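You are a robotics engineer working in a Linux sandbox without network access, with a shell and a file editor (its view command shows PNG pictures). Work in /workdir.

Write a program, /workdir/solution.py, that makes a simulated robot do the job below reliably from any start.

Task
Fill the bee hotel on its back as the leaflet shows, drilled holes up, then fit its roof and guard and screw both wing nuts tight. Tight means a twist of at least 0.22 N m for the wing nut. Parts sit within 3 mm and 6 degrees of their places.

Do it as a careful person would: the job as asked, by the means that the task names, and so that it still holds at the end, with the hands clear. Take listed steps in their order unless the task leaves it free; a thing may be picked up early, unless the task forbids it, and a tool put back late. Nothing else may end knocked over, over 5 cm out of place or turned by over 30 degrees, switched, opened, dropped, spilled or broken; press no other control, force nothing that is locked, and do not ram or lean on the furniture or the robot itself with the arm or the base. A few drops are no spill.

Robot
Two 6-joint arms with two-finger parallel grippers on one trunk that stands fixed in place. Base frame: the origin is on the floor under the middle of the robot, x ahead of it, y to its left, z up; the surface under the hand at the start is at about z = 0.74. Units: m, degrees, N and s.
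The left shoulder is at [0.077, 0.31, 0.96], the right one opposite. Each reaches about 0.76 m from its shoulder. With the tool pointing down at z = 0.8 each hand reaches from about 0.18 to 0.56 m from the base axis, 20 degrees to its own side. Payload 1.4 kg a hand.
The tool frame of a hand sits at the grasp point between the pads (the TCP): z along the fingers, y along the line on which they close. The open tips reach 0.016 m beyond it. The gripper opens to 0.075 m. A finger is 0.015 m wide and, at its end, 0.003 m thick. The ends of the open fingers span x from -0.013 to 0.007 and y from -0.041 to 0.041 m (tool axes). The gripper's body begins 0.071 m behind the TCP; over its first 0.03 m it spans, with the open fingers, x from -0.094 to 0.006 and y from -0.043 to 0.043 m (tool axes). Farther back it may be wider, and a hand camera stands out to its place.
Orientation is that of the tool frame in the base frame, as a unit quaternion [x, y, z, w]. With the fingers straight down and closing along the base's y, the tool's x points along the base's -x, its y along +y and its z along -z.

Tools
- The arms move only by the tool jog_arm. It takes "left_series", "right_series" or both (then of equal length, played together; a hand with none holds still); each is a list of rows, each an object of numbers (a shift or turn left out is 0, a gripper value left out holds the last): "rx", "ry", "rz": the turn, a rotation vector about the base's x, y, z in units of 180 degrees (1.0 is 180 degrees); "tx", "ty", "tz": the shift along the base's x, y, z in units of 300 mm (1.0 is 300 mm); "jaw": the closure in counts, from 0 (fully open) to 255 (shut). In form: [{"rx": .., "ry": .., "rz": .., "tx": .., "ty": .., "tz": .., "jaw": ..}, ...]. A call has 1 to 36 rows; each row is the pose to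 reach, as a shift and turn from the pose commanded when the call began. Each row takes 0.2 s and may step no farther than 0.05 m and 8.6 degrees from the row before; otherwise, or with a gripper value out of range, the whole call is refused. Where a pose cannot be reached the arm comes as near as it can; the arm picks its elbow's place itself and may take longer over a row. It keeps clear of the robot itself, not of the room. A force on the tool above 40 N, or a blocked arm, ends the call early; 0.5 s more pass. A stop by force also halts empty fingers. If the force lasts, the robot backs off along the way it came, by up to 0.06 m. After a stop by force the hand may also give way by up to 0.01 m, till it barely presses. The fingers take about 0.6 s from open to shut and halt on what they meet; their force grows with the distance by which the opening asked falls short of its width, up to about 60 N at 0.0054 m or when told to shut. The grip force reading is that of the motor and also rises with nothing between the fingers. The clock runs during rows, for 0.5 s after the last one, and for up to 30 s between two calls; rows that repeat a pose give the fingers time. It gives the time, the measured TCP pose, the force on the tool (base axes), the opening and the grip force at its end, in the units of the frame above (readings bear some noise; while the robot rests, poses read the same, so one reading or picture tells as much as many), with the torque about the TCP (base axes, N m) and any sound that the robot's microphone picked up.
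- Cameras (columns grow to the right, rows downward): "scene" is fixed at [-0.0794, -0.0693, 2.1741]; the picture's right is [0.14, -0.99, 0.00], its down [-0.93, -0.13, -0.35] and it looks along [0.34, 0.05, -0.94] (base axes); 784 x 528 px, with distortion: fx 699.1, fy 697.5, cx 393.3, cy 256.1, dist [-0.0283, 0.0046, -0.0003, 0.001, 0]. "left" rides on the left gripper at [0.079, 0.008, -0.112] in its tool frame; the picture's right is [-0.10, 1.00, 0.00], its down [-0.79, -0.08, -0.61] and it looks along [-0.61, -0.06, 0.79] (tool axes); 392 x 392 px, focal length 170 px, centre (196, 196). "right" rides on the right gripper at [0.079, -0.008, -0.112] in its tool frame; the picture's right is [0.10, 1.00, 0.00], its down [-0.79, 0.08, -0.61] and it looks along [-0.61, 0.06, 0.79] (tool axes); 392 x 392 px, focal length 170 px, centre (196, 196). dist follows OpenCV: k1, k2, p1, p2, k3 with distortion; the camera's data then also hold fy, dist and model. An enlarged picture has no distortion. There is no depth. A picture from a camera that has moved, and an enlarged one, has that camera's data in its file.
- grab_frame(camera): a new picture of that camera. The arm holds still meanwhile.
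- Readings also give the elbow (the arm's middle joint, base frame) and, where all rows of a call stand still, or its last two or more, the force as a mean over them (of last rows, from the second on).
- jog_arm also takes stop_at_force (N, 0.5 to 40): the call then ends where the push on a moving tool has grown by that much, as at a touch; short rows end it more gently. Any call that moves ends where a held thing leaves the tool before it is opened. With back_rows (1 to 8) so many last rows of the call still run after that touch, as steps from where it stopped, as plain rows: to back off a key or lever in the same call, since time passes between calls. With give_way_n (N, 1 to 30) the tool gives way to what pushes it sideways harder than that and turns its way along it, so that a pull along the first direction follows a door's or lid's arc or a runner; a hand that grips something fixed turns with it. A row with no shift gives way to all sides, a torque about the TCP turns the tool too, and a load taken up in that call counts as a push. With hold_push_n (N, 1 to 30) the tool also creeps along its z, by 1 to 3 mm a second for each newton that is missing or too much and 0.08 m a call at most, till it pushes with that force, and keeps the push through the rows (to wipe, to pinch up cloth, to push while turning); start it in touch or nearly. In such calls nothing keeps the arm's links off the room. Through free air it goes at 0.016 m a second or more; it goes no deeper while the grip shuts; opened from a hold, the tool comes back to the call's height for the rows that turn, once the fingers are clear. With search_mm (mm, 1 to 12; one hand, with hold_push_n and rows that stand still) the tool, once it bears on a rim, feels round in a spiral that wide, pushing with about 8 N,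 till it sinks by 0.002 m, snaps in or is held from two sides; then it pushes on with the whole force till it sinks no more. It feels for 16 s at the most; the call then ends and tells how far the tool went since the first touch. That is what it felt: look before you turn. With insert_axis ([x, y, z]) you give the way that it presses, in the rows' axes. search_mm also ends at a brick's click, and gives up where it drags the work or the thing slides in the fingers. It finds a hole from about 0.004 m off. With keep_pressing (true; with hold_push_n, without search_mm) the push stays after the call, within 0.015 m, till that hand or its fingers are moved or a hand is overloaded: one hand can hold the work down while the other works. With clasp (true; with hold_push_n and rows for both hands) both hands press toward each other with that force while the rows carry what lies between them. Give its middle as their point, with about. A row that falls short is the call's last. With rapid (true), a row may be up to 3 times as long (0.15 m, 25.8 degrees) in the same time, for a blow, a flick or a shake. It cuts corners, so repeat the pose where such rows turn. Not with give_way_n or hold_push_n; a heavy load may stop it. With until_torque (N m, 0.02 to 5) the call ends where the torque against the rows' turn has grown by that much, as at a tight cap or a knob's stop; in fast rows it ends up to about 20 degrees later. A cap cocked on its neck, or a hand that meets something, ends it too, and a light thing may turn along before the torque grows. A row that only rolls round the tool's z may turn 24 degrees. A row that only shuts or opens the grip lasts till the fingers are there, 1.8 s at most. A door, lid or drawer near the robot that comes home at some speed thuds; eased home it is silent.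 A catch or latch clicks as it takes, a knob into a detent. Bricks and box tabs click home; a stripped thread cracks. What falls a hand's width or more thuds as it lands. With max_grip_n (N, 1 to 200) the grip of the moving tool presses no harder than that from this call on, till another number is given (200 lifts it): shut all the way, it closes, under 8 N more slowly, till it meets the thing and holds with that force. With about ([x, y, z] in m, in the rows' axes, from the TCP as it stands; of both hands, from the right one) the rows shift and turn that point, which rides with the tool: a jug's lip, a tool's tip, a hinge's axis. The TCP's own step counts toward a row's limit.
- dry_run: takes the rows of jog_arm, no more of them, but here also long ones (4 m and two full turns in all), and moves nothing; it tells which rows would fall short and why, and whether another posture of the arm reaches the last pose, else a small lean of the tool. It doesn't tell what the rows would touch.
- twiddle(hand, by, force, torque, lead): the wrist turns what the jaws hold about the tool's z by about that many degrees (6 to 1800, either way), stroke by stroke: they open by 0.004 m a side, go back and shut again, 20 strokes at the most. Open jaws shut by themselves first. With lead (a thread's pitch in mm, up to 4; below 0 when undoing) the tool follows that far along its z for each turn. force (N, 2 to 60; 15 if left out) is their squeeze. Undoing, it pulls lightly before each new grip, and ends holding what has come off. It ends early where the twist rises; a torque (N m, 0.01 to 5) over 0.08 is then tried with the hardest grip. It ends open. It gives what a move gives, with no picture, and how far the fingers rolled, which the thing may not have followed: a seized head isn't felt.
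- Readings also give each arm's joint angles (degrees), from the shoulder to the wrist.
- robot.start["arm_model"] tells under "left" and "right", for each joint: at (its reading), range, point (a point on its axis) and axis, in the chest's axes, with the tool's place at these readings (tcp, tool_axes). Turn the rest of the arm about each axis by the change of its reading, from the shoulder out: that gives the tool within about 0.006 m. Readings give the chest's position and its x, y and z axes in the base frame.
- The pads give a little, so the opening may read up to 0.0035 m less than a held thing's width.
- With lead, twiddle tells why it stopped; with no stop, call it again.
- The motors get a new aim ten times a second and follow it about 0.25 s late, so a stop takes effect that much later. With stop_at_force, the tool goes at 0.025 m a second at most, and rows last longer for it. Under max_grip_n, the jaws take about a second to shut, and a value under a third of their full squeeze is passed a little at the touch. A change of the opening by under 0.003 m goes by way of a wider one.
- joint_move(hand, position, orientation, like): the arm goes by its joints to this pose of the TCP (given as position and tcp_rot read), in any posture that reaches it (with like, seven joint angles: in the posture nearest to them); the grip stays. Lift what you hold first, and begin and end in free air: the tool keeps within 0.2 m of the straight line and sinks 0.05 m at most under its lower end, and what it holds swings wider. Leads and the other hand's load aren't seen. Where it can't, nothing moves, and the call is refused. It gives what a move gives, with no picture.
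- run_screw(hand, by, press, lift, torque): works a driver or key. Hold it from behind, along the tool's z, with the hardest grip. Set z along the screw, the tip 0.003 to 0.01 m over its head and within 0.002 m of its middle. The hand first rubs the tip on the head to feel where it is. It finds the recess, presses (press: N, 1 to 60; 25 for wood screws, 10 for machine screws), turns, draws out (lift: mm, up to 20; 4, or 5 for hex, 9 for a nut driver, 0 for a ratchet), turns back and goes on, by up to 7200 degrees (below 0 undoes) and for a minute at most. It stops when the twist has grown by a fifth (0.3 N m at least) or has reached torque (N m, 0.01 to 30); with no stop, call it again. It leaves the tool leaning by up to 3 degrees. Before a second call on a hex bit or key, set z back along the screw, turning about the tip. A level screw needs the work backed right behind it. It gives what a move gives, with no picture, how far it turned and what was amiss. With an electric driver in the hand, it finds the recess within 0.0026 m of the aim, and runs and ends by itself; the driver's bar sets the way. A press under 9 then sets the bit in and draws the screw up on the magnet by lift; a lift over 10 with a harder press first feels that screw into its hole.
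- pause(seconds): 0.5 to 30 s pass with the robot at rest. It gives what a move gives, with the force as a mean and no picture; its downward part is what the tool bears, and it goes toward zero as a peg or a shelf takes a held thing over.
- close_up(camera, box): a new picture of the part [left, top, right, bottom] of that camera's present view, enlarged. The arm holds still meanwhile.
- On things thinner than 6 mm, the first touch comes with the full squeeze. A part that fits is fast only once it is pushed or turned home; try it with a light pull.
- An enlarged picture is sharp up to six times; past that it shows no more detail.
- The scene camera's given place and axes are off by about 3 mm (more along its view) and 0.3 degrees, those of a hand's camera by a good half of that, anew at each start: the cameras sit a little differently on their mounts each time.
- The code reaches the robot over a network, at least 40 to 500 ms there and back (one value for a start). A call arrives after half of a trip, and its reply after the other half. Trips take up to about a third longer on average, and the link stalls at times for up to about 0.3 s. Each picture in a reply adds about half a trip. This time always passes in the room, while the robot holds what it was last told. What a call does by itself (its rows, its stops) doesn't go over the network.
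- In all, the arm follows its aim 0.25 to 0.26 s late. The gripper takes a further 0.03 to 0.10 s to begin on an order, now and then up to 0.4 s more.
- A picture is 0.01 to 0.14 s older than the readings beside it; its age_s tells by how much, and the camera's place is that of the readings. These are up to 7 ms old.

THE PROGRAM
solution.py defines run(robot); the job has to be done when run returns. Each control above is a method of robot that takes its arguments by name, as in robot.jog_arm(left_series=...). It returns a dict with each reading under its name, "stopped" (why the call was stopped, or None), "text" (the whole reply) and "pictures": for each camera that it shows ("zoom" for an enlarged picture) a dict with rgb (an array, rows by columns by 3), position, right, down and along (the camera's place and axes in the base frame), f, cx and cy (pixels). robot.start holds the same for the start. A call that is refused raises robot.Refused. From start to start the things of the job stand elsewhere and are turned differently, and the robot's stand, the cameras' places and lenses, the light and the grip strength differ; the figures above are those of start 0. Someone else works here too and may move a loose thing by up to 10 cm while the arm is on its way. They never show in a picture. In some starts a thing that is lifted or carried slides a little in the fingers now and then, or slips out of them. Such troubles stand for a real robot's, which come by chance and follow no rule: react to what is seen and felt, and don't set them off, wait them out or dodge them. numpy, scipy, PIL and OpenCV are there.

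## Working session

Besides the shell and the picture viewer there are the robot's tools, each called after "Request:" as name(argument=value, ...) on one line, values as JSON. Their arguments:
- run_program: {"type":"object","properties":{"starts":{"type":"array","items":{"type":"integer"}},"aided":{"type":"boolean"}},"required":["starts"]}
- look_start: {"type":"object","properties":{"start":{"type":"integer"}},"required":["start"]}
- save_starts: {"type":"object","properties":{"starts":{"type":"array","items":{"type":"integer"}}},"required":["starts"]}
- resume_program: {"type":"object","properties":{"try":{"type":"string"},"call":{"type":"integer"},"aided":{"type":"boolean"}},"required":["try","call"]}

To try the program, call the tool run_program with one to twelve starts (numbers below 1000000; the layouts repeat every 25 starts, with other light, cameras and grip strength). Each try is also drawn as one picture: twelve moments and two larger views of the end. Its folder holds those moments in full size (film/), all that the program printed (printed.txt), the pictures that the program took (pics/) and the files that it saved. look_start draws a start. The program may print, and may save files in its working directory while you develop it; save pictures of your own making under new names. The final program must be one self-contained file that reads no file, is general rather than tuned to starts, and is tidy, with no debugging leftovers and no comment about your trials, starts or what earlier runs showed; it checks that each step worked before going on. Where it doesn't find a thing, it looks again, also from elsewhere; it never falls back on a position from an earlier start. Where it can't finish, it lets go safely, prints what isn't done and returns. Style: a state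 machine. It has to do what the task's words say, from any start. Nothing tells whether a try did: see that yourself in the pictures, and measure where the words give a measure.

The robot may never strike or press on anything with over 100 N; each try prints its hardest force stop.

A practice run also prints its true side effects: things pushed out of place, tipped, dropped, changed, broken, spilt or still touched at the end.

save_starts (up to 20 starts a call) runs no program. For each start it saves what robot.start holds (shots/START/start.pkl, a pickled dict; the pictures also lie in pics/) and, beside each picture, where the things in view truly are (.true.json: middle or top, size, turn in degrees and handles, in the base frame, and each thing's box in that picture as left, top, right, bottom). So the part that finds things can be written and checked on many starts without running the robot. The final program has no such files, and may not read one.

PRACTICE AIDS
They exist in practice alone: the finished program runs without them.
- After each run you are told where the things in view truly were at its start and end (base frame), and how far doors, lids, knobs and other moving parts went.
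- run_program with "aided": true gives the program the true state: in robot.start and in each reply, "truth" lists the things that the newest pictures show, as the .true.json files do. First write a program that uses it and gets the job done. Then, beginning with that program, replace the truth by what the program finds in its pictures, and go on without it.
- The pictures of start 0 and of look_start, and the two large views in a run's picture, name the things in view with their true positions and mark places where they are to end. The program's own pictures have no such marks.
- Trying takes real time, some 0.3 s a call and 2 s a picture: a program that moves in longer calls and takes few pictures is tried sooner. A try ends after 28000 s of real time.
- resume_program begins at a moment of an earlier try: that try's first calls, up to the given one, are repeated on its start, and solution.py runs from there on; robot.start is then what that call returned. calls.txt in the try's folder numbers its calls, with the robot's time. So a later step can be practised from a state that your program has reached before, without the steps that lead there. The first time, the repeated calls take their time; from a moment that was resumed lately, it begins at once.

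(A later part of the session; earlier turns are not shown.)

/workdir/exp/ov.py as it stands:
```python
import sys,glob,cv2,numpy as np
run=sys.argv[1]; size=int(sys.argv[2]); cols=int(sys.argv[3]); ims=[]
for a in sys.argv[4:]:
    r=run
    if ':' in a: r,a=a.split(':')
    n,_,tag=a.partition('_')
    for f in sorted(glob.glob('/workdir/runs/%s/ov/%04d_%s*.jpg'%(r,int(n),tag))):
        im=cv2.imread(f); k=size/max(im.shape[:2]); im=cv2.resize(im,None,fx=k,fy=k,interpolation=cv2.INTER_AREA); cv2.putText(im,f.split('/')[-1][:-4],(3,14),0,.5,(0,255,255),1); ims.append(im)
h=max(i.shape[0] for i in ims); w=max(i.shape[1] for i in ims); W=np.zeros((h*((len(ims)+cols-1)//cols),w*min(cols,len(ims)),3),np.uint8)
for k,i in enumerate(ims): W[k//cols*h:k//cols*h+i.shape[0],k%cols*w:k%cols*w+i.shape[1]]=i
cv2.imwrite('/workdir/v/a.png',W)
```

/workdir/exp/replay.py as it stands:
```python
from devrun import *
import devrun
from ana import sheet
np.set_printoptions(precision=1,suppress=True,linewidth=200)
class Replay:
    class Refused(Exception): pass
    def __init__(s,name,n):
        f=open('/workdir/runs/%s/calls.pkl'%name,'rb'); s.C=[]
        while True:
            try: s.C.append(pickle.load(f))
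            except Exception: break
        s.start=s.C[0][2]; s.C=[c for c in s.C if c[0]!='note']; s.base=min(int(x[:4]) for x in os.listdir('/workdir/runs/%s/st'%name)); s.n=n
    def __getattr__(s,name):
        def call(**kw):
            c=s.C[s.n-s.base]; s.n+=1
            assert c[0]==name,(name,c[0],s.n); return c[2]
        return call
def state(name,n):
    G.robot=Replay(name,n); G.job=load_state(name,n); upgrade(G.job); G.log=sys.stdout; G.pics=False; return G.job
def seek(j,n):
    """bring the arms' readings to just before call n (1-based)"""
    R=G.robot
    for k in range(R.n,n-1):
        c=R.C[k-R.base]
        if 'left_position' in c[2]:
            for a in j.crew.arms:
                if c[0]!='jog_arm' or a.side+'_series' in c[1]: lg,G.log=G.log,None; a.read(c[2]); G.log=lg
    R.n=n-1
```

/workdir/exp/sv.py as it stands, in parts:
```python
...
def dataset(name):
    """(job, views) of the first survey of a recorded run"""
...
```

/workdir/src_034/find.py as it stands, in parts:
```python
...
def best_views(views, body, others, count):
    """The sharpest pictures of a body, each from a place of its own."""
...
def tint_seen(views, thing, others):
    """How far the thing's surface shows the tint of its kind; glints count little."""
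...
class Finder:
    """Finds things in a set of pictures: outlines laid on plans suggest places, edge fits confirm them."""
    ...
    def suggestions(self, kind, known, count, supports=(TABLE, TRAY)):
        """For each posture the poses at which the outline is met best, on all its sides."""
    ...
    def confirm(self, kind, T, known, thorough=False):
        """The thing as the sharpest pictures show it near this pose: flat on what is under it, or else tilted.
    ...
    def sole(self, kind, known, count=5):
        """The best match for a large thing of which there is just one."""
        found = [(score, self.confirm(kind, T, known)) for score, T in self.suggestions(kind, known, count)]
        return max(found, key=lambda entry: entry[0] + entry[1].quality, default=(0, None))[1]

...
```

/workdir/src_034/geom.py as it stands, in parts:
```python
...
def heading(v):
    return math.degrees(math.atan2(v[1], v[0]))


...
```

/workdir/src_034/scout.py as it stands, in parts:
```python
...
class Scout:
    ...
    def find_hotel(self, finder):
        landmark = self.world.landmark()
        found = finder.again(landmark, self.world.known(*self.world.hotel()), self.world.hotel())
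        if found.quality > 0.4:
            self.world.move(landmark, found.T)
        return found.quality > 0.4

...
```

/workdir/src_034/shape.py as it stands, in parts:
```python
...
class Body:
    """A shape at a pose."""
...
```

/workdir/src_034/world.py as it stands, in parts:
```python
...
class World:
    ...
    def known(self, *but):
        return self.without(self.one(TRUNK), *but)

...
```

View /workdir/v/a.png

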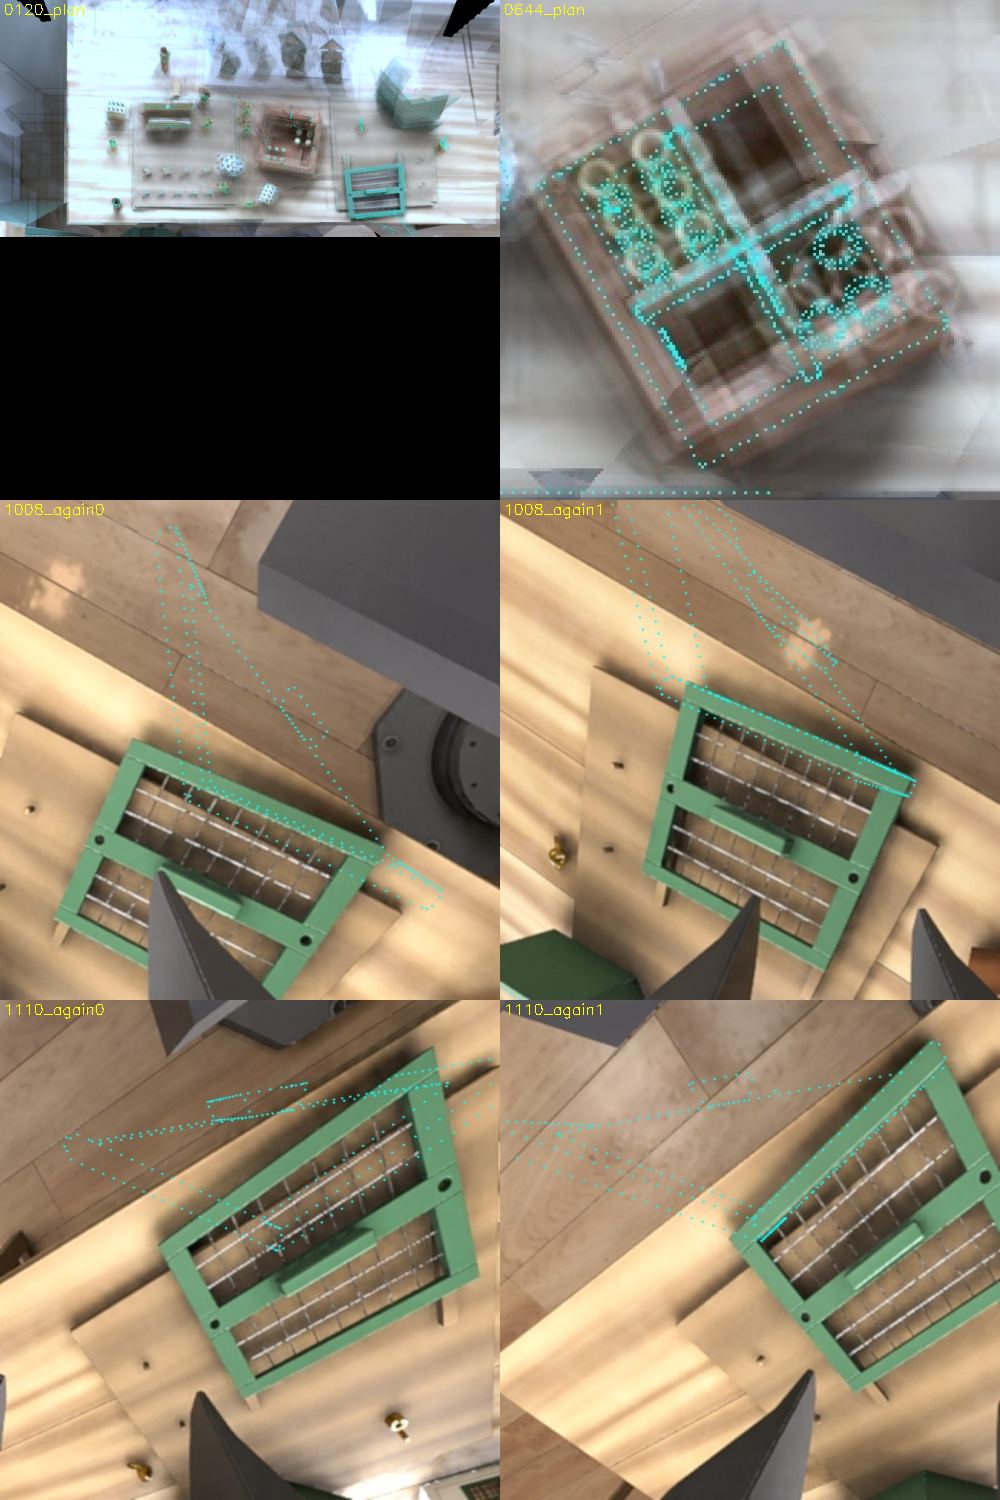

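```bash
cd /workdir && cat src/find.py src/plan.py; grep -n "found" runs/034_start65/log.txt | head -3 | cut -c1-1500
```

```text
from plan import *

FIELD = (vec(0.17, -0.74), vec(0.87, 0.74))
LEVEL_STEP = TRAY - TABLE
VIEW_SLACK = 0.0015


class Thing(Body):
    """One of the things on the table, where it was last seen. A fitted part has its seat in the case's frame."""

    def __init__(self, kind, T, quality=1.0):
        super().__init__(kind.shape, T)
        self.kind, self.quality, self.seat = kind, quality, None

    @property
    def support(self):
        """The height at which a piece of the hotel rests."""
        return TABLE if self.seat is None else TABLE + self.seat[2, 3]

    @property
    def tilted(self):
        return self.T[2, 2] < math.cos(math.radians(2.5))


@functools.lru_cache(None)
def outline(kind, posture):
    """What shows from above at a posture's level, from the middle: its sides (points and directions) and its faces."""
    R, _, level = kind.postures[posture]
    T = kind.resting(R, 0, 0, 0)
    eye = apply(inv(T), 50 * Z)
    points, tangents = kind.shape.edges(eye)
    keep = (kind.shape.entry(eye, points, -0.0003) >= 1) & (np.abs(tangents @ R[2]) < 0.5)
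    points, tangents = apply(T, points[keep]), tangents[keep] @ R.T
    keep = np.abs(points[:, 2] - level) < 0.0095
    points, angles = points[keep], np.degrees(np.arctan2(tangents[keep, 1], tangents[keep, 0]))
    lengthwise = np.abs(wrap(angles, 180)) < 45
    sides = [lengthwise, ~lengthwise]
    if kind.shape.radius < 0.05:
        sides = [side & (way * points[:, 1 - k] > 0) for k, side in enumerate(sides) for way in (-1, 1)]
    steps = np.linspace(-kind.shape.radius, kind.shape.radius, 45)
    grid = np.stack([*(a.ravel() for a in np.meshgrid(steps, steps)), np.full(len(steps) ** 2, max(level - 0.004, 0.001))], 1)
    grid = grid[(Body(kind.shape, T).distance(grid) < 0) & (np.linalg.norm(grid[:, None] - points, axis=2).min(1) < 0.02)]
    return [(some(points[side], 80), some(angles[side], 80)) for side in sides if side.any()], some(grid, 40)


def best_views(views, body, others, count):
    """The sharpest pictures of a body, each from a place of its own."""
    probes = apply(body.T, some(body.shape.points, 20))
    ranked = []
    for view in views:
        sight = body.middle - view.eye
        uv = view.project(probes)
        inside = ((uv > 0) & (uv < view.size)).all(1).mean()
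        if inside > 0.2:
            ranked.append((inside ** 3 * math.sqrt(view.f) * -sight[2] / norm(sight) ** 3, view))
    ranked = sorted(ranked, key=lambda entry: -entry[0])[:4 * count]
    ranked = sorted(((worth * view.shows(probes, others).mean() ** 2, view) for worth, view in ranked), key=lambda entry: -entry[0])
    chosen = []
    for worth, view in ranked:
        if worth > 0.2 / count * ranked[0][0] and all(norm(view.eye - other.eye) > 0.02 for other in chosen):
            chosen.append(view)
    return chosen[:count]


def overlap(a, b, depth=0.003):
    """Whether two bodies take the same room."""
    apart = norm(a.middle - b.middle)
    if apart > a.shape.radius + b.shape.radius:
        return False
    if a.shape is b.shape and apart < 1.5 * a.shape.half.min():
        return True
    return any(other.distance(np.vstack([apply(one.T, one.shape.points), one.middle])).min() < -depth
               for one, other in ((a, b), (b, a)))


def leanings(kind, T):
    """Poses near T in which a filling is propped up on something."""
    body = Body(kind.shape, T)
    if kind in DRILLED:
        top = vec(*body.middle[:2], body.corners[:, 2].max())
        return [turned(T, turn(turn(Z, way) @ X, 13), top) for way in range(0, 360, 60)]
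    if kind in PIPES and abs(T[2, 2]) < 0.5:
        return [kind.resting(turn(cross(T[:3, 2], Z), pitch) @ T[:3, :3], *body.middle[:2], TABLE)
                for pitch in (-42, -22, 22, 42)]
    return []


def has_room(thing, others):
    return not any(overlap(thing, other) for other in others if other.kind not in GROUND)


def tint_seen(views, thing, others):
    """How far the thing's surface shows the tint of its kind; glints count little."""
    shares = []
    for view in views:
        points = apply(thing.T, visible_edges(view, thing, others)[0])
        if len(points) > 4:
            u, v = np.clip(view.project(thing.middle + 0.75 * (points - thing.middle)), 0, view.size - 1).astype(int).T
            weights = np.where(view.tone[v, u].min(1) > 0.76, 0.3, 1.0)
            shares.append(np.average(tint_share(view.tone[v, u], thing.kind.tint), weights=weights))
    return (np.mean(shares) + max(shares)) / 2 if shares else 0.0


class Finder:
    """Finds things in a set of pictures: outlines laid on plans suggest places, edge fits confirm them."""

    def __init__(self, views, low=FIELD[0], high=FIELD[1], cell=0.0015):
        self.views, self.low, self.high, self.cell, self.plans = views, low, high, cell, {}

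    def plan(self, z):
        step = round((z - TABLE - 0.002) / LEVEL_STEP)
        if step not in self.plans:
            self.plans[step] = Plan(self.views, TABLE + 0.002 + step * LEVEL_STEP, self.low, self.high, self.cell)
        return self.plans[step]

    def open_ground(self, plan, kind, support, known):
        """1 where the thing's middle may be when it rests at this height, else 0."""
        ground = np.ones(plan.x.shape, np.float32)
        inside = -ground
        for case in (thing for thing in known if thing.kind is CASE and support > TRAY):
            plan.blank(ground, case)
            return 1 - ground
        for thing in known:
            if thing.kind is CASE and kind is BENCH:
                ground[plan.y < thing.middle[1] + CASE.shape.half[1]] = 0
            if thing.kind not in GROUND:
                plan.blank(ground, thing)
                continue
            x, y = (np.float32(a * plan.x[:, :1] + c) + np.float32(b * plan.y[:1]) for a, b, _, c in inv(thing.T)[:2])
            inside = np.maximum(inside, np.minimum(TRAY_HALF[0] - np.abs(x), TRAY_HALF[1] - np.abs(y)))
            if thing.kind is BENCH:
                front, left = {LEAFLET: (0.2, 0.1), BOARD: (TABLE_FRONT + 0.17, -0.45)}.get(kind, (TABLE_FRONT, TABLE_LEFT))
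                ground[(x < front - 0.005) | (y > left - 0.02) | (y < TABLE_RIGHT + 0.02)] = 0
        return ground * (inside > -0.6 * kind.shape.radius if support == TRAY else inside < 0.3 * kind.shape.radius)

    def suggestions(self, kind, known, count, supports=(TABLE, TRAY)):
        """For each posture the poses at which the outline is met best, on all its sides."""
        found = []
        for posture, (R, yaws, level) in enumerate(kind.postures):
            sides, faces = outline(kind, posture)
            here = []
            for support in supports if kind.shape.radius < 0.15 else (TABLE,):
                plan = self.plan(support + level)
                along = functools.lru_cache(None)(plan.along)
                tint = None if kind.tint is None else plan.tinted(kind.tint)
                best, which = np.full(plan.x.shape, -1, np.float32), np.zeros(plan.x.shape, np.float32)
                for yaw in yaws:
                    spin = turn(Z, yaw).T
                    scores = [plan.mean_over([along(round((a + yaw) / 12) * 12 % 180) for a in angles], points @ spin)
                              for points, angles in sides]
                    score = (sum(scores) / len(scores) + functools.reduce(np.minimum, scores)) / 2
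                    if tint is not None:
                        score += 0.5 * plan.mean_over([tint] * len(faces), faces @ spin)
                    which[score > best] = yaw
                    best = np.maximum(best, score)
                best *= self.open_ground(plan, kind, support, known)
                here += [(score, kind.resting(turn(Z, which[at]) @ R, *plan.place(at)[:2], support))
                         for score, at in peaks(best, max(0.008, 0.07 * kind.shape.radius) / self.cell, count) if score > 0]
            found += sorted(here, key=lambda entry: -entry[0])[:count]
        return found

    def confirm(self, kind, T, known, thorough=False):
        """The thing as the sharpest pictures show it near this pose: flat on what is under it, or else tilted.

        Being thorough means trying a nut at every turn, and a filling leaning every way."""
        guess = Body(kind.shape, T)
        solid = [thing for thing in known if thing.kind not in GROUND]
        fixed = kind in (BENCH, BOARD, LEAFLET)
        views = best_views(self.views, guess, solid, 8 if fixed else 4)
        if not views:
            return Thing(kind, T, 0.0)
        reach = min(0.008, 0.2 * kind.shape.radius)
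        top = vec(*guess.middle[:2], guess.corners[:, 2].max())

        def fitted(start, up, tilt):
            prior = spread(0.008, up, tilt, 8, pivot=top - T[:3, 3])
            fit = fit_edges(views, kind.shape, start, prior, reach, solid, slack=VIEW_SLACK)
            return fit_edges(views, kind.shape, start, prior, reach, solid, fit.T, VIEW_SLACK) if fit.quality > 0.4 else fit

        spins = range(0, 180 if T[2, 2] > 0.9 else 360, 20) if thorough and kind is NUT else [0]
        best = max((fitted(turned(T, turn(Z, spin), top), 0.0007, 0.3) for spin in spins), key=lambda fit: fit.quality)
        if not fixed and best.quality > 0.3 - 0.1 * thorough and len(views) > 1:
            starts = [best.T] + (leanings(kind, best.T) if thorough else [])
            tilted = max((fitted(start, 0.004, 6) for start in starts), key=lambda fit: fit.quality)
            if tilted.quality > best.quality + 0.06:
                best = tilted
        thing = Thing(kind, best.T, best.quality * min(1.0, best.seen / 0.5) - 0.12 * (len(views) == 1))
        if kind.tint is not None and kind.shape.radius < 0.05:
            thing.quality += 0.6 * (min(tint_seen(views, thing, solid), 0.8) - 0.7)
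        return thing

    def sole(self, kind, known, count=5):
        """The best match for a large thing of which there is just one."""
        found = [(score, self.confirm(kind, T, known)) for score, T in self.suggestions(kind, known, count)]
        return max(found, key=lambda entry: entry[0] + entry[1].quality, default=(0, None))[1]

    def again(self, thing, known, hotel=()):
        """The best match for a thing that was seen near here before. A piece of the hotel takes the others along."""
        def confirmed(T, thorough):
            riders = [Thing(part.kind, T @ inv(thing.T) @ part.T) for part in hotel if part is not thing]
            return self.confirm(thing.kind, T, known + riders, thorough)

        found = [confirmed(thing.T, False)]
        if found[0].quality < 0.72:
            for _, T in self.suggestions(thing.kind, known, 3, (thing.support,) if hotel else (TABLE, TRAY)):
                reversed_ = hotel and T[:3, 0] @ thing.T[:3, 0] < 0
                found.append(confirmed(T @ pose(turn(Z, 180)) if reversed_ else T, True))
        return max(found, key=lambda match: match.quality)

    def small(self, wanted, known, supports=(TABLE, TRAY)):
        """Up to the wanted number of each kind. Clear matches come first and then hide the doubtful ones."""
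        found = []
        for least, more in ((0.74, 3), (0.64, 6), (0.54, 10))[:3 if TABLE in supports else 2]:
            candidates = []
            for kind, count in wanted.items():
                missing = count - sum(thing.kind is kind for thing in found)
                tried = []
                suggested = self.suggestions(kind, known + found, 2 * missing + more, supports) if missing else ()
                for _, T in sorted(suggested, key=lambda entry: -entry[0]):
                    guess = Body(kind.shape, T)
                    if not any(norm((guess.middle - other.middle)[:2]) < 0.005 and T[2, 2] == other.T[2, 2]
                               and abs(T[2, 3] - other.T[2, 3]) < 0.012 for other in tried):
                        tried.append(guess)
                        candidates.append(self.confirm(kind, T, known + found, more > 3 and len(tried) <= missing + 3))
            for thing in sorted(candidates, key=lambda thing: -thing.quality):
                if (thing.quality > max(least, 0.68 * (thing.kind in DIVIDERS)) and sum(other.kind is thing.kind for other in found) < wanted[thing.kind]
                        and has_room(thing, known + found)):
                    found.append(thing)
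        return found

    def specks(self, known):
        """Places on the table where something shows besides the known things, the plainest first."""
        plan = Plan(self.views, TRAY + 0.002, self.low, self.high, self.cell, [thing for thing in known if thing.kind not in GROUND])
        ground = np.maximum(*(self.open_ground(plan, NUT, support, known) for support in (TABLE, TRAY)))
        return [plan.place(at) + 0.007 * Z for score, at in peaks(plan.detail() * ground, 0.04 / self.cell, 40) if score > 0.35]
from fit import *


def tint_share(tone, tint):
    r, g, b = np.moveaxis(np.log(tone + 0.01), -1, 0)
    along, across = (r - g) * tint[0] + (g - b) * tint[1], (r - g) * tint[1] - (g - b) * tint[0]
    return np.clip((1.4 * along - 0.7 * np.abs(across)) / np.dot(tint, tint) - 0.1, 0, 1)


class Plan:
    """Pictures laid on one level and averaged, as if seen from straight above; rows run along x, columns along y.

    What shows the other bodies is left out."""

    def __init__(self, views, z, low, high, cell, others=()):
        self.z, self.low, self.cell = z, np.array(low, float), cell
        self.x, self.y = np.meshgrid(*(np.arange(a, b, cell) for a, b in zip(low, high)), indexing="ij", copy=False)
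        weight, colour, edges = (np.zeros((*self.x.shape, layers), np.float32) for layers in (1, 3, 2))
        for view in views:
            self.add(view, others, weight, colour, edges)
        self.colour = (colour / (weight + 1e-6) * (weight > 0.01)).astype(np.float16)
        self.edges = (edges / (weight + 0.02)).astype(np.float16)

    def add(self, view, others, total, colour, edges):
        rough = np.stack([self.x[::8, ::8], self.y[::8, ::8], np.full_like(self.x[::8, ::8], self.z)], -1)
        uv = view.project(rough)
        near = np.linalg.norm(rough - view.eye, axis=2) < 2.2 * (view.eye[2] - self.z)
        rows, columns = np.nonzero(near & (uv > 0).all(2) & (uv < view.size).all(2))
        if not len(rows):
            return
        part = tuple(slice(max(8 * k.min() - 8, 0), 8 * k.max() + 8) for k in (rows, columns))
        sight = (np.stack([self.x[part], self.y[part], np.full_like(self.x[part], self.z)], -1) - view.eye).astype(np.float32)
        local = cv2.transform(sight, view.T[:3, :3].T)
        depth = np.maximum(local[..., 2], 0.03)
        uv = (view.f * local[..., :2] / depth[..., None] + view.centre).astype(np.float32)
        steep = -sight[..., 2] / np.sqrt(cv2.transform(sight * sight, np.ones((1, 3))))
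        weight = cv2.erode(cv2.remap(view.free(others), uv, None, cv2.INTER_LINEAR), np.ones((3, 3)))
        weight *= steep ** 3 / (0.5 + (depth / (view.f * self.cell)) ** 2)
        tone = cv2.remap(view.tone, uv, None, cv2.INTER_LINEAR, borderMode=cv2.BORDER_REPLICATE)
        dx, dy = (cv2.Sobel(tone, cv2.CV_32F, *order, scale=0.25) for order in ((0, 1), (1, 0)))
        xx, yy, xy = (cv2.transform(a * b, np.ones((1, 3))) for a, b in ((dx, dx), (dy, dy), (dx, dy)))
        total[part] += weight[..., None]
        colour[part] += weight[..., None] * tone
        edges[part] += cv2.merge([xx - yy, 2 * xy]) * (weight / (xx + yy + 0.12 ** 2))[..., None]

    def place(self, index):
        return vec(*(self.low + np.array(index) * self.cell), self.z)

    def blank(self, score, body):
        """Rule out the cells under a body."""
        cells = ((body.corners[:, :2] - self.low) / self.cell)[:, ::-1].astype(np.int32)
        cv2.fillConvexPoly(score, cv2.convexHull(cells), 0.0)

    def tinted(self, tint):
        """From 0 to 1: how far each cell's colour has gone from the table's toward this redness and yellowness."""
        return tint_share(self.colour.astype(np.float32), tint)

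    def detail(self):
        """How much each cell's neighbourhood changes in every direction; lines, grain and shadows count little."""
        colour = self.colour.astype(np.float32)
        shown = cv2.erode(colour.any(2).astype(np.float32), np.ones((5, 5)))
        colour += 2 * (colour - colour.mean(2, keepdims=True))
        dx, dy = (cv2.Sobel(colour, cv2.CV_32F, *order) for order in ((0, 1), (1, 0)))
        xx, yy, xy = (cv2.GaussianBlur((a * b).sum(2) * shown, (0, 0), 0.006 / self.cell) for a, b in ((dx, dx), (dy, dy), (dx, dy)))
        return np.sqrt(np.maximum(xx + yy - np.hypot(xx - yy, 2 * xy), 0))

    def along(self, degrees):
        """For each cell, how clearly an edge runs through it in this direction."""
        a = math.radians(2 * degrees)
        return cv2.transform(self.edges.astype(np.float32), -vec([math.cos(a), math.sin(a)]))

    def mean_over(self, layers, offsets):
        """For each cell, the mean of what the layers hold, each at its own offset from the cell."""
        total = np.zeros(self.x.shape, np.float32)
        for layer, steps in zip(layers, np.round(offsets[:, :2] / self.cell).astype(int)):
            to, come = (tuple(slice(max(0, way * k), max(0, n + min(0, way * k))) for k, n in zip(steps, total.shape))
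                        for way in (-1, 1))
            total[to] += layer[come]
        return total / len(offsets)


def peaks(score, apart, count):
    """The highest local maxima of a map, at least `apart` cells from each other."""
    score, found = score.copy(), []
    for _ in range(count):
        i, j = np.unravel_index(np.argmax(score), score.shape)
        found.append((float(score[i, j]), (i, j)))
        cv2.circle(score, (int(j), int(i)), int(apart), -9.0, -1)
    return found
8:    found tray(0.420 0.191 t0 q0.49), leaflet(0.843 0.248 t0 q0.44), board(0.421 -0.399 t0 q0.47), guard(0.301 -0.373 t1 q0.58), roof(0.217 -0.420 t6 q0.44), cane(0.313 0.078 t0 q0.93), tube(0.268 0.393 t0 q0.90), nut(0.501 -0.329 t0 q0.86), cane(0.265 0.003 t0 q0.86), block(0.293 -0.054 t0 q0.86), log(0.375 0.054 t0 q0.85), tube(0.577 0.136 t0 q0.84), cane(0.445 0.406 t2 q0.82), cane(0.500 0.127 t0 q0.79), tube(0.698 0.251 t0 q0.75), divider(0.553 0.243 t0 q0.74), tube(0.526 -0.150 t90 q0.72), divider(0.499 0.242 t0 q0.72), cane(0.485 0.010 t0 q0.71), block(0.544 0.395 t0 q0.70), cane(0.538 0.009 t0 q0.69), nut(0.445 -0.576 t107 q0.58) missing {} 38s
236:    found  missing {'nesting tube': 1} 1s
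237:    found tube(0.397 -0.106 t90 q0.77) missing {} 0s
```

```bash
cd /workdir && python exp/ov.py 034_start65 1000 1 120_plan 1105_plan; python - <<E
import cv2
im=cv2.imread('/workdir/v/a.png'); print(im.shape)
E
```

```text
(946, 1000, 3)
```

View /workdir/v/a.png

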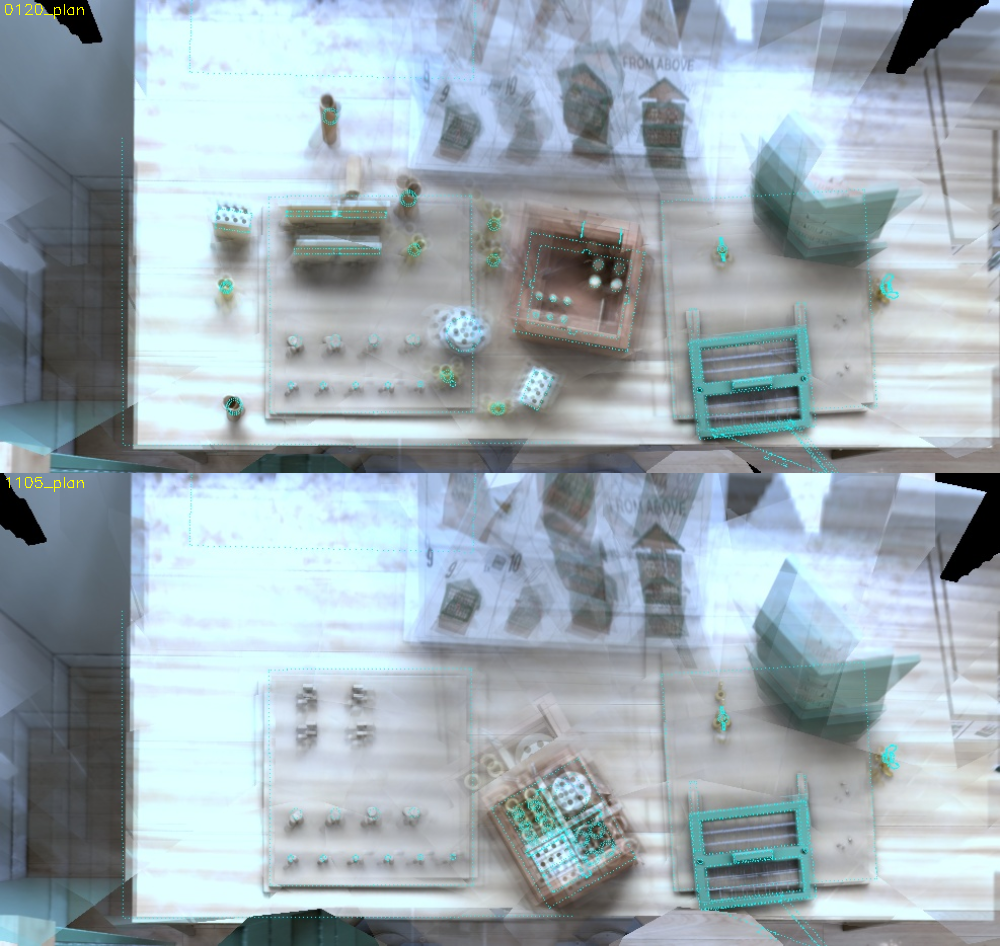

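```bash
cd /workdir && cat exp/sv.py; cat src/kinds.py; cat src/fit.py; ls exp | tr '\n' ' '
```

```text
from replay import *
import copy
def dataset(name):
    """(job, views) of the first survey of a recorded run"""
    f='/workdir/v/sv_%s.pkl'%name
    if not os.path.exists(f):
        n=min(int(l.split()[1]) for l in open('/workdir/runs/%s/log.txt'%name) if l.startswith('SURVEY'))
        j=state(name,n); views=[]; R=G.robot; G.log=None
        for c in R.C[n:]:
            if c[0]=='close_up':
                a=next(a for a in j.crew.arms if a.side==c[1]['camera']); views.append(a.view(c[2]['pictures']['zoom']))
                if len(views)==(66 if int(name[:3])>=31 else 60): break
            elif 'left_position' in c[2]:
                for a in j.crew.arms:
                    if a.side+'_series' in c[1]: a.read(c[2])
        for a in j.crew.arms: a.lens=dict(a.lens)
        Pk(open(f,'wb')).dump((j,views))
    G.robot=G.robot or type('R',(),{'n':0})(); G.log=sys.stdout; G.pics=False
    G.job,views=Up(open(f,'rb')).load(); return G.job,views
def detect(j,views):
    world=j.world; finder=Finder(views); j.scout.find_hotel(finder)
    for kind in (BENCH,LEAFLET,BOARD): world.things.append(finder.sole(kind,world.known()))
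    j.scout.add(finder,j.wanted()); return finder
if __name__=='__main__':
    for s in sys.argv[1:]:
        j,v=dataset(s); print(s,len(v))
def crops(views,body,size=0.07,count=4,bodies=(),px=240):
    out=[]
    for v in best_views(views,body,[],count):
        u=v.project(body.middle); h=v.f*size/2/v.depth(body.middle); k=px/(2*h)
        M=np.array([[k,0,px/2-k*u[0]],[0,k,px/2-k*u[1]]]); im=cv2.warpAffine(v.rgb,M,(px,px),flags=cv2.INTER_CUBIC)
        for b in bodies:
            for p in v.project(apply(b.T,visible_edges(v,b,[])[0])): cv2.circle(im,(int((k*p[0]+M[0,2])*16),int((k*p[1]+M[1,2])*16)),14,(255,0,0),-1,cv2.LINE_AA,4)
        out.append(im[...,::-1])
    while len(out)<count: out.append(np.zeros((px,px,3),np.uint8))
    return np.hstack(out)
from things import *

UPRIGHT, LYING, ON_EDGE = np.eye(3), turn(Y, 90), turn(X, 90)
END_OVER_END = pose(turn(Y, 180), LENGTH * Z)
HALF_TURN = range(0, 180, 12)
SKEWS = vec(0, -7, 7, -14, 14, -21, 21, -28, 28)


class Grip:
    """A pinch at a point of a thing, which lies `beyond` the TCP. The fingers slant from its axis toward `way`.

    T is the hand's pose in the thing's frame. Shut from a skewed pose, the pads turn the thing to match."""

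    def __init__(self, width, point, way, slant, beyond=0.008, cost=0.0, frame=np.eye(4)):
        R, point = tool_axes(way, slant), vec(*point)
        T = pose(R, point - beyond * R[:, 2])
        self.skewed = frame @ np.array([turned(T, turn(cross(R[:, 1], Z), skew), point) for skew in SKEWS])
        self.T, self.width, self.cost = self.skewed[0], width, cost


def top_grips(widths, frames=(np.eye(4),)):
    """Pinches near the top of a filling, for its width across each way."""
    return [Grip(width, (0, 0, LENGTH - depth), way, slant, beyond, cost + 40 * (width - min(widths.values())), frame)
            for way, width in widths.items() for frame in frames for slant in range(-90, 91, 5)
            for depth, beyond, cost in ((0.004, 0.008, 0.4), (0.008, 0.011, 0.8), (0.018, 0.0105, 0.2), (0.018, 0.006, 0.0))]


def divider_grips():
    return [Grip(0.0078, (x, 0, LENGTH - depth), 0, slant, cost=cost + abs(x) * 50)
            for x in (-0.04, -0.02, -0.012, 0.012, 0.02, 0.04) for slant in range(-30, 31, 10) for depth, cost in ((0.011, 0), (0.005, 0.5))]


def case_grips():
    spots = [(0.0157, (x, b * 0.0662), 0) for x in (-0.04, -0.014, 0.014, 0.04) for b in (-1, 1)]
    spots += [(0.0159, (a * 0.077, y), 90) for y in (-0.03, 0.03) for a in (-1, 1)]
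    return [Grip(width, (*point, RIM - depth), way + back, slant, cost=cost + 30 * min(map(abs, point)))
            for width, point, way in spots for back in (0, 180) for slant in range(-20, 41, 10)
            for depth, cost in ((0.014, 0), (0.004, 4))]


def roof_grips():
    grips = []
    for a in (-1, 1):
        along = unit([a * ROOF_FOOT, -ROOF_APEX, 0])
        ridge = vec(0, ROOF_APEX + ROOF_BOARD / abs(along[0]) / 2, ROOF_TOP - 0.011)
        grips += [Grip(ROOF_BOARD, ridge + away * along, heading(along) + back, slant, cost=40 * away)
                  for away in (0.025, 0.04, 0.055) for back in (0, 180) for slant in range(-30, 51, 10)]
    return grips


def nut_grips():
    hub = [Grip(0.0144, (0, 0, 0.011), 0, slant) for slant in range(-60, 61, 10)]
    wings = [Grip(0.0354, (0, 0, 0.0135), 90, way * slant, 0.0125, 2.0) for way in (-1, 1) for slant in range(50, 141, 5)]
    return hub + wings


class Kind:
    """A sort of thing. A posture is a way in which it rests, the turns about the vertical that look different,
    and the height of its outline. The tint is its redness and yellowness beside the table's."""

    def __init__(self, name, shape, postures, tint=None, grips=(), turns=1, reversible=False, weight=0.0, squeeze=20):
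        self.name, self.shape, self.postures, self.tint = name, shape, postures, tint
        self.grips, self.weight, self.squeeze = grips, weight, squeeze
        self.symmetries = np.array([pose(turn(Z, 360 * k / turns)) @ flip for k in range(turns)
                                    for flip in (np.eye(4), END_OVER_END)[:1 + reversible]])

    def resting(self, R, x, y, support):
        """Its pose when it rests, turned by R, with its middle over (x, y)."""
        middle = R @ self.shape.middle
        return pose(R, vec(x - middle[0], y - middle[1], support - (self.shape.corners @ R[2]).min()))


def round_postures(radius):
    return [(UPRIGHT, [0], LENGTH), (LYING, HALF_TURN, 1.2 * radius)]


BOTH_ENDS = (np.eye(4), END_OVER_END)
DIVIDER_POSTURES = [(UPRIGHT, range(0, 180, 3), LENGTH)]
TRUNK, WRIST = Kind("trunk", trunk_shape(), []), Kind("wrist", wrist_shape(), [])
COUNTER = Kind("counter", counter_shape(), [])
BENCH = Kind("tray", tray_shape(), [(UPRIGHT, np.arange(-6, 6.1, 0.75), 0.004)])
BOARD = Kind("parts board", board_shape(), [(UPRIGHT, np.arange(-15, 15.1, 1.5), 0.008)])
LEAFLET = Kind("leaflet", leaflet_shape(), [(UPRIGHT, np.arange(-25, 25.1, 1), 0.003)], (-0.1, -0.1))
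CASE = Kind("case", case_shape(), [(UPRIGHT, range(0, 180, 6), RIM)], (0.1, -0.02), case_grips(), weight=5.4, squeeze=60)
LONG_DIVIDER = Kind("long divider", divider_shape(0.0735, True), DIVIDER_POSTURES, None, divider_grips(), 2, weight=0.3, squeeze=55)
SHORT_DIVIDER = Kind("short divider", divider_shape(0.0625, False), DIVIDER_POSTURES, None, divider_grips(), 2, weight=0.3, squeeze=55)
CANE = Kind("bamboo cane", pipe_shape(0.009, 0.0054), round_postures(0.009), (0.01, 0.2), top_grips({0: 0.018}), 24, True)
TUBE = Kind("nesting tube", pipe_shape(0.012, 0.0089), round_postures(0.012), (0.08, 0.07), top_grips({0: 0.024}), 24, True)
BLOCK = Kind("drilled block", block_shape(), [(UPRIGHT, HALF_TURN, LENGTH), (LYING, HALF_TURN, 0.029), (ON_EDGE, HALF_TURN, 0.051)],
             None, top_grips({0: 0.0508, 90: 0.0288}, BOTH_ENDS), 2, weight=0.4, squeeze=35)
LOG = Kind("birch log", log_shape(), round_postures(0.025), None, top_grips({0: 0.05}, BOTH_ENDS), 24, weight=0.6, squeeze=35)
ROOF = Kind("roof", roof_shape(), [(UPRIGHT, range(0, 360, 4), ROOF_TOP)], (-0.3, 0.0), roof_grips(), weight=2.0, squeeze=55)
GUARD = Kind("guard", guard_shape(), [(UPRIGHT, range(0, 180, 4), GUARD_PLATE)], (-0.3, 0.0),
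             [Grip(0.0112, (0, 0, 0.018), 0, slant) for slant in range(-20, 31, 10)], 2, weight=0.5, squeeze=35)
NUT = Kind("wing nut", nut_shape(), [(UPRIGHT, HALF_TURN, 0.014), (turn(X, 107), range(0, 360, 15), 0.009)], (0.03, 0.25),
           nut_grips(), 2)
GROUND, FIXED, DRILLED = (BENCH, BOARD), (TRUNK, COUNTER, BENCH, BOARD, LEAFLET), (BLOCK, LOG)
DIVIDERS, PIPES = (LONG_DIVIDER, SHORT_DIVIDER), (CANE, TUBE)


class Place:
    """Where a part belongs, in the case's frame, and how far aside it may be and still go in. On its way down it may
    catch on the case at the levels in `catches`. It may be let go at any of the heights in `releases` above its place."""

    def __init__(self, kind, point, play, catches, releases=(0.0, 0.009, 0.0165, 0.019), yaws=(0,)):
        self.kind, self.T, self.play, self.releases = kind, pose(turn(Z, yaws[0]), point), play, releases
        self.catches = np.subtract(catches, point[2])
        self.entry = self.catches[0]
        self.turns = np.array([pose(turn(Z, yaw - yaws[0])) @ same for yaw in yaws for same in kind.symmetries])
        if kind is LOG:  # It is loose along the case, so the pads have to set it that way.
            self.turns = self.turns[np.abs(self.turns[:, 0, 1]) > 0.85]


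ROOF_PLACE = Place(ROOF, (0, 0.0838, 0), 0.0009, [RIM - TONGUE_FOOT - 0.001, LUG_TOP - TONGUE_FOOT - 0.001], [0])
PLACES = [Place(LONG_DIVIDER, (0, 0, FLOOR), 0.0007, [STUD_TOP - 0.002, RIM], [0]),
          Place(SHORT_DIVIDER, (0, 0, FLOOR), 0.0007, [RIM], [0], [90]),
          *(Place(CANE, (*peg, FLOOR), 0.0023, [RIM, PEG_TOP]) for peg in CANE_PEGS),
          *(Place(TUBE, (*peg, FLOOR), 0.0022, [RIM, PEG_TOP]) for peg in TUBE_PEGS),
          *(Place(BLOCK, (x, -0.031, FLOOR), 0.0012, [RIM, SEPARATOR_TOP]) for x in (0.0196, 0.0534)),
          Place(LOG, (-0.0365, 0.031, FLOOR), 0.002, [RIM]),
          ROOF_PLACE,
          Place(GUARD, (0, 0, RIM), 0.0007, [STUD_TOP], [0]),
          *(Place(NUT, (a * STUD_X, 0, RIM + GUARD_PLATE), 0.0008, [STUD_TOP], [0.006], range(0, 180, 15)) for a in (1, -1))]
from cam import *

EDGE_SHARING = 4


def spread(across, up, tilt, spin, axes=np.eye(3), pivot=np.zeros(3)):
    """How well a pose is known beforehand, as an information matrix.

    The figures are metres and degrees along the given axes, and hold for the point at `pivot` from its origin."""
    sigma = np.concatenate([np.broadcast_to(across, 2), [up], np.radians([*np.broadcast_to(tilt, 2), spin])])
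    frame = np.kron(np.eye(2), axes)
    frame[3:, :3] = np.cross(pivot, axes.T).T
    return frame @ np.diag(sigma ** -2.0) @ frame.T


class Fit(Body):
    """A shape laid on its edges in pictures: `quality` is the share of them that were met, `seen` the share in view."""

    def __init__(self, shape, T, quality=0.0, seen=0.0, information=None):
        super().__init__(shape, T)
        self.quality, self.seen, self.information = quality, seen, information


def visible_edges(view, body, others):
    """The body's edge points and directions that the picture can show, and their share of all that face the eye."""
    eye = body.local(view.eye)
    points, tangents = body.shape.edges(eye)
    facing = body.shape.entry(eye, points, -0.0003) >= 1
    sight = (points - eye) / np.linalg.norm(points - eye, axis=1)[:, None]
    facing &= np.abs((sight * tangents).sum(1)) < 0.97
    points, tangents = points[facing], tangents[facing]
    world = apply(body.T, points)
    shown = view.shows(world, others)
    return points[shown], tangents[shown], float(shown.mean())


def edge_peaks(view, uv, normals, reach):
    """Along each normal: the offsets of the sharp edges within reach, and how much each one counts."""
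    steps = np.arange(-reach - 3, reach + 3.01, 0.5, dtype=np.float32)
    along = np.stack([normals[:, 1], -normals[:, 0]], 1)
    grid = (uv[:, None] + normals[:, None] * steps[None, :, None]).astype(np.float32)
    slopes = []
    for k in (-1.3, 1.3):
        line = cv2.remap(view.tone, grid + (k * along[:, None]).astype(np.float32), None, cv2.INTER_LINEAR,
                         borderMode=cv2.BORDER_REPLICATE)
        slopes.append(line[:, 2:] - line[:, :-2])
    slope = np.sqrt(np.maximum((slopes[0] * slopes[1]).sum(2), 0))
    before, here, after = slope[:, 3:-5], slope[:, 4:-4], slope[:, 5:-3]
    sharp = np.maximum(here - 0.6 * np.minimum(slope[:, :-8], slope[:, 8:]), 0) * ((here >= after) & (here > before))
    offsets = steps[5:-5] + 0.25 * np.clip((before - after) / np.minimum(before - 2 * here + after, -1e-9), -1, 1)
    best = np.argsort(-sharp, axis=1)[:, :4]
    sharp = np.take_along_axis(sharp, best, 1)
    return np.take_along_axis(offsets, best, 1), sharp ** 2 / (sharp ** 2 + 0.014 ** 2) * (1 + np.minimum(sharp, 0.1) * 3)


def fit_edges(views, shape, guess, prior, reach, others=(), start=None, slack=0.0):
    """Move the shape from its guessed pose, by up to about `reach` metres, onto the edges in the pictures.

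    `slack` is the distance, or for each picture one, by which it may be off to the side."""
    T, asides = guess if start is None else start, np.zeros(2 * len(views))
    belief = np.eye(6 + len(asides))
    belief[:6, :6] = prior
    for stage in (1.0, 0.5, 0.0):
        rows, offsets, weights, widths, seen = [], [], [], [], 0.0
        for k, (view, loose) in enumerate(zip(views, np.broadcast_to(slack, len(views)))):
            points, tangents, share = visible_edges(view, Body(shape, T), others)
            seen = max(seen, share)
            if len(points) < 4:
                continue
            world = apply(T, points)
            uv, normals, pull = view.across(world, tangents @ T[:3, :3].T)
            scale = np.median(np.linalg.norm(pull, axis=1))
            finest = math.hypot(0.75, 0.25 * loose * scale)
            pixels = float(np.clip(stage * reach * scale, 3 * finest, 24))
            found = edge_peaks(view, uv + loose * scale * asides[2 * k:2 * k + 2], normals, round(pixels))
            own = np.zeros((len(uv), len(asides)))
            own[:, 2 * k:2 * k + 2] = loose * scale * normals
            rows.append(np.hstack([pull, np.cross(world - T[:3, 3], pull), own]))
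            offsets.append(found[0])
            weights.append(found[1])
            widths.append(np.tile([pixels, finest], (len(uv), 1)))
        if not rows:
            return Fit(shape, T)
        rows, offsets, weights, widths = (np.concatenate(a) for a in (rows, offsets, weights, widths))
        step, back = np.zeros(len(belief)), np.append(difference(guess, T), -asides)
        for narrow in (0.6, 0.45, 0.3, 0.22, 0.15):
            sigma = np.maximum(widths[:, 0] * narrow, widths[:, 1])
            votes = weights * np.exp(-0.5 * ((offsets - (rows @ step)[:, None]) / sigma[:, None]) ** 2)
            total = votes.sum(1)
            trust = total / (total + 0.25) / sigma ** 2 / EDGE_SHARING
            information = rows.T @ (rows * trust[:, None])
            target = (votes * offsets).sum(1) / (total + 1e-9)
            step = np.linalg.solve(information + belief, rows.T @ (trust * target) + belief @ back)
        T, asides = nudged(T, step[:6]), asides + step[6:]
    return Fit(shape, T, float(np.minimum(votes.max(1), 1).mean()), seen, information[:6, :6])


def sweep(view, body, others, reach):
    """The body's pose after the level shift, within reach, that lays its edges best on the picture's."""
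    points, tangents, _ = visible_edges(view, body, others)
    if len(points) < 8:
        return body.T
    world = apply(body.T, points)
    uv, normals, pull = view.across(world, tangents @ body.T[:3, :3].T)
    step = max(reach / 12, 1.2 / np.median(np.linalg.norm(pull, axis=1)))
    steps = np.arange(-int(reach / step), int(reach / step) + 1) * step
    shifts = np.array([(x, y, 0) for x in steps for y in steps])
    grid = view.project(world + shifts[:, None]).astype(np.float32)
    soft = cv2.GaussianBlur(view.tone, (0, 0), 0.5 * step * np.median(np.linalg.norm(pull, axis=1)))
    dx, dy = (cv2.remap(cv2.Sobel(soft, cv2.CV_32F, *order, scale=0.25), grid, None, cv2.INTER_LINEAR)
              for order in ((1, 0), (0, 1)))
    across = ((dx * normals[:, :1] + dy * normals[:, 1:]) ** 2).sum(2)
    total = (dx * dx + dy * dy).sum(2)
    score = ((2 * across - total) / (total + 0.03 ** 2)).mean(1) - 0.03 * (shifts ** 2).sum(1) / reach ** 2
    return shifted(body.T, shifts[np.argmax(score)])
__pycache__ aim.py ana.py build.py case_id.py cl.py dev.py devrun.py drv.py ends.py fake.py guard_id.py ident.py inject.py lab.py lg.py loads.py nut_id.py oldcam.py ov.py pic.py rec.py replay.py roof_id.py srch.py sub.py sv.py t10.py t11.py t12.py t13.py t14.py t15.py t16.py t17.py t18.py t19.py t2.py t20.py t21.py t22.py t23.py t24.py t25.py t26.py t27.py t28.py t29.py t3.py t30.py t31.py t32.py t33.py t34.py t35.py t36.py t37.py t38.py t39.py t4.py t40.py t41.py t42.py t43.py t44.py t45.py t46.py t47.py t5.py t50.py t51.py t52.py t53.py t54.py t55.py t56.py t57.py t58.py t6.py t60.py t61.py t62.py t63.py t64.py t65.py t66.py t67.py t68.py t69.py t7.py t8.py t9.py 
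```

```bash
cd /workdir/exp && cat > t70.py <<'E'
from sv import *
import time
def cands(name,kind=ROOF,count=8):
    j,views=dataset(name); G.log=None
    world=j.world; finder=Finder(views); j.scout.find_hotel(finder)
    for k in (BENCH,LEAFLET,BOARD): world.things.append(finder.sole(k,world.known()))
    g=finder.sole(GUARD,world.known(),8); print(name,'guard',g.middle*1000,round(g.quality,2))
    if kind is ROOF: world.things.append(g)
    for score,T in finder.suggestions(kind,world.known(),count):
        t=finder.confirm(kind,T,world.known())
        print('  score %.2f'%score,Body(kind.shape,T).middle*1000,'yaw %.0f'%heading(T[:,0]),'-> q %.2f'%t.quality,t.middle*1000,'yaw %.0f tilt %.1f'%(heading(t.T[:,0]),np.degrees(np.arccos(t.T[2,2]))),'tint %.2f'%tint_seen(best_views(views,t,[],4),t,[x for x in world.known() if x.kind not in GROUND]))
    return j,views,finder
if __name__=='__main__':
    for n in sys.argv[1:]: cands(n)
E
python t70.py 034_start65 031_start15 2>&1 | tail -30; grep -n "roof" ../runs/034_start65/printed.txt | head
```

```text
    again 31 q0.87 66 [-0.5  1.  -0.  -0.1 -0.1 -0. ]
034_start65 guard [ 301.  -373.3  760.7] 0.58
  score 0.35 [ 213.5 -422.   791.2] yaw -112 -> q 0.18 [ 215.4 -418.1  791.3] yaw -112 tilt 0.1 tint 0.27
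  score 0.35 [ 213.5 -429.5  783.2] yaw -112 -> q 0.44 [ 216.6 -420.2  785.8] yaw -111 tilt 5.7 tint 0.26
  score 0.33 [ 212.  -401.   783.2] yaw -112 -> q 0.36 [ 212.7 -400.7  783.2] yaw -111 tilt 0.6 tint 0.23
  score 0.33 [ 230.  -432.5  791.2] yaw -96 -> q 0.30 [ 232.7 -432.4  790.9] yaw -94 tilt 0.2 tint 0.36
  score 0.33 [ 351.5 -278.   791.2] yaw 68 -> q 0.29 [ 352.7 -278.5  791. ] yaw 69 tilt 0.1 tint 0.27
  score 0.33 [ 506.  -444.5  791.2] yaw 60 -> q 0.10 [ 505.4 -445.9  791.1] yaw 60 tilt 0.1 tint 0.54
  score 0.32 [ 230.  -281.   791.2] yaw 160 -> q 0.18 [ 229.3 -280.   791.7] yaw 158 tilt 0.2 tint 0.40
  score 0.31 [ 297.5 -282.5  791.2] yaw 64 -> q 0.18 [ 297.8 -283.2  791.4] yaw 66 tilt 0.2 tint 0.33
    again 31 q0.88 66 [-0.4  1.1 -0.1  0.  -0.2  0. ]
031_start15 guard [ 304.  -373.9  767.9] 0.91
  score 0.45 [ 557.  -467.   783.2] yaw 68 -> q 0.74 [ 554.4 -466.2  785.5] yaw 70 tilt 0.8 tint 0.68
  score 0.44 [ 540.5 -458.   791.2] yaw 64 -> q 0.29 [ 543.  -462.2  791.5] yaw 64 tilt 0.3 tint 0.60
  score 0.44 [ 548.  -462.5  791.2] yaw 68 -> q 0.75 [ 554.9 -466.5  790.5] yaw 70 tilt 0.3 tint 0.69
  score 0.41 [ 513.5 -431.   791.2] yaw -168 -> q 0.26 [ 515.7 -432.3  791.9] yaw -166 tilt 0.3 tint 0.33
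  score 0.41 [ 501.5 -464.   791.2] yaw -56 -> q 0.22 [ 501.9 -465.9  791.7] yaw -56 tilt 0.6 tint 0.50
  score 0.41 [ 510.5 -555.5  783.2] yaw -116 -> q 0.15 [ 511.7 -555.8  783.3] yaw -116 tilt 0.3 tint 0.42
  score 0.40 [ 557.  -449.   783.2] yaw 56 -> q 0.22 [ 559.4 -450.   783.3] yaw 58 tilt 0.2 tint 0.62
  score 0.39 [ 549.5 -444.5  791.2] yaw 56 -> q 0.21 [ 552.4 -446.5  791.3] yaw 56 tilt 0.1 tint 0.58
2:Not done: 1 x roof, 1 x guard, 2 x wing nut.
```

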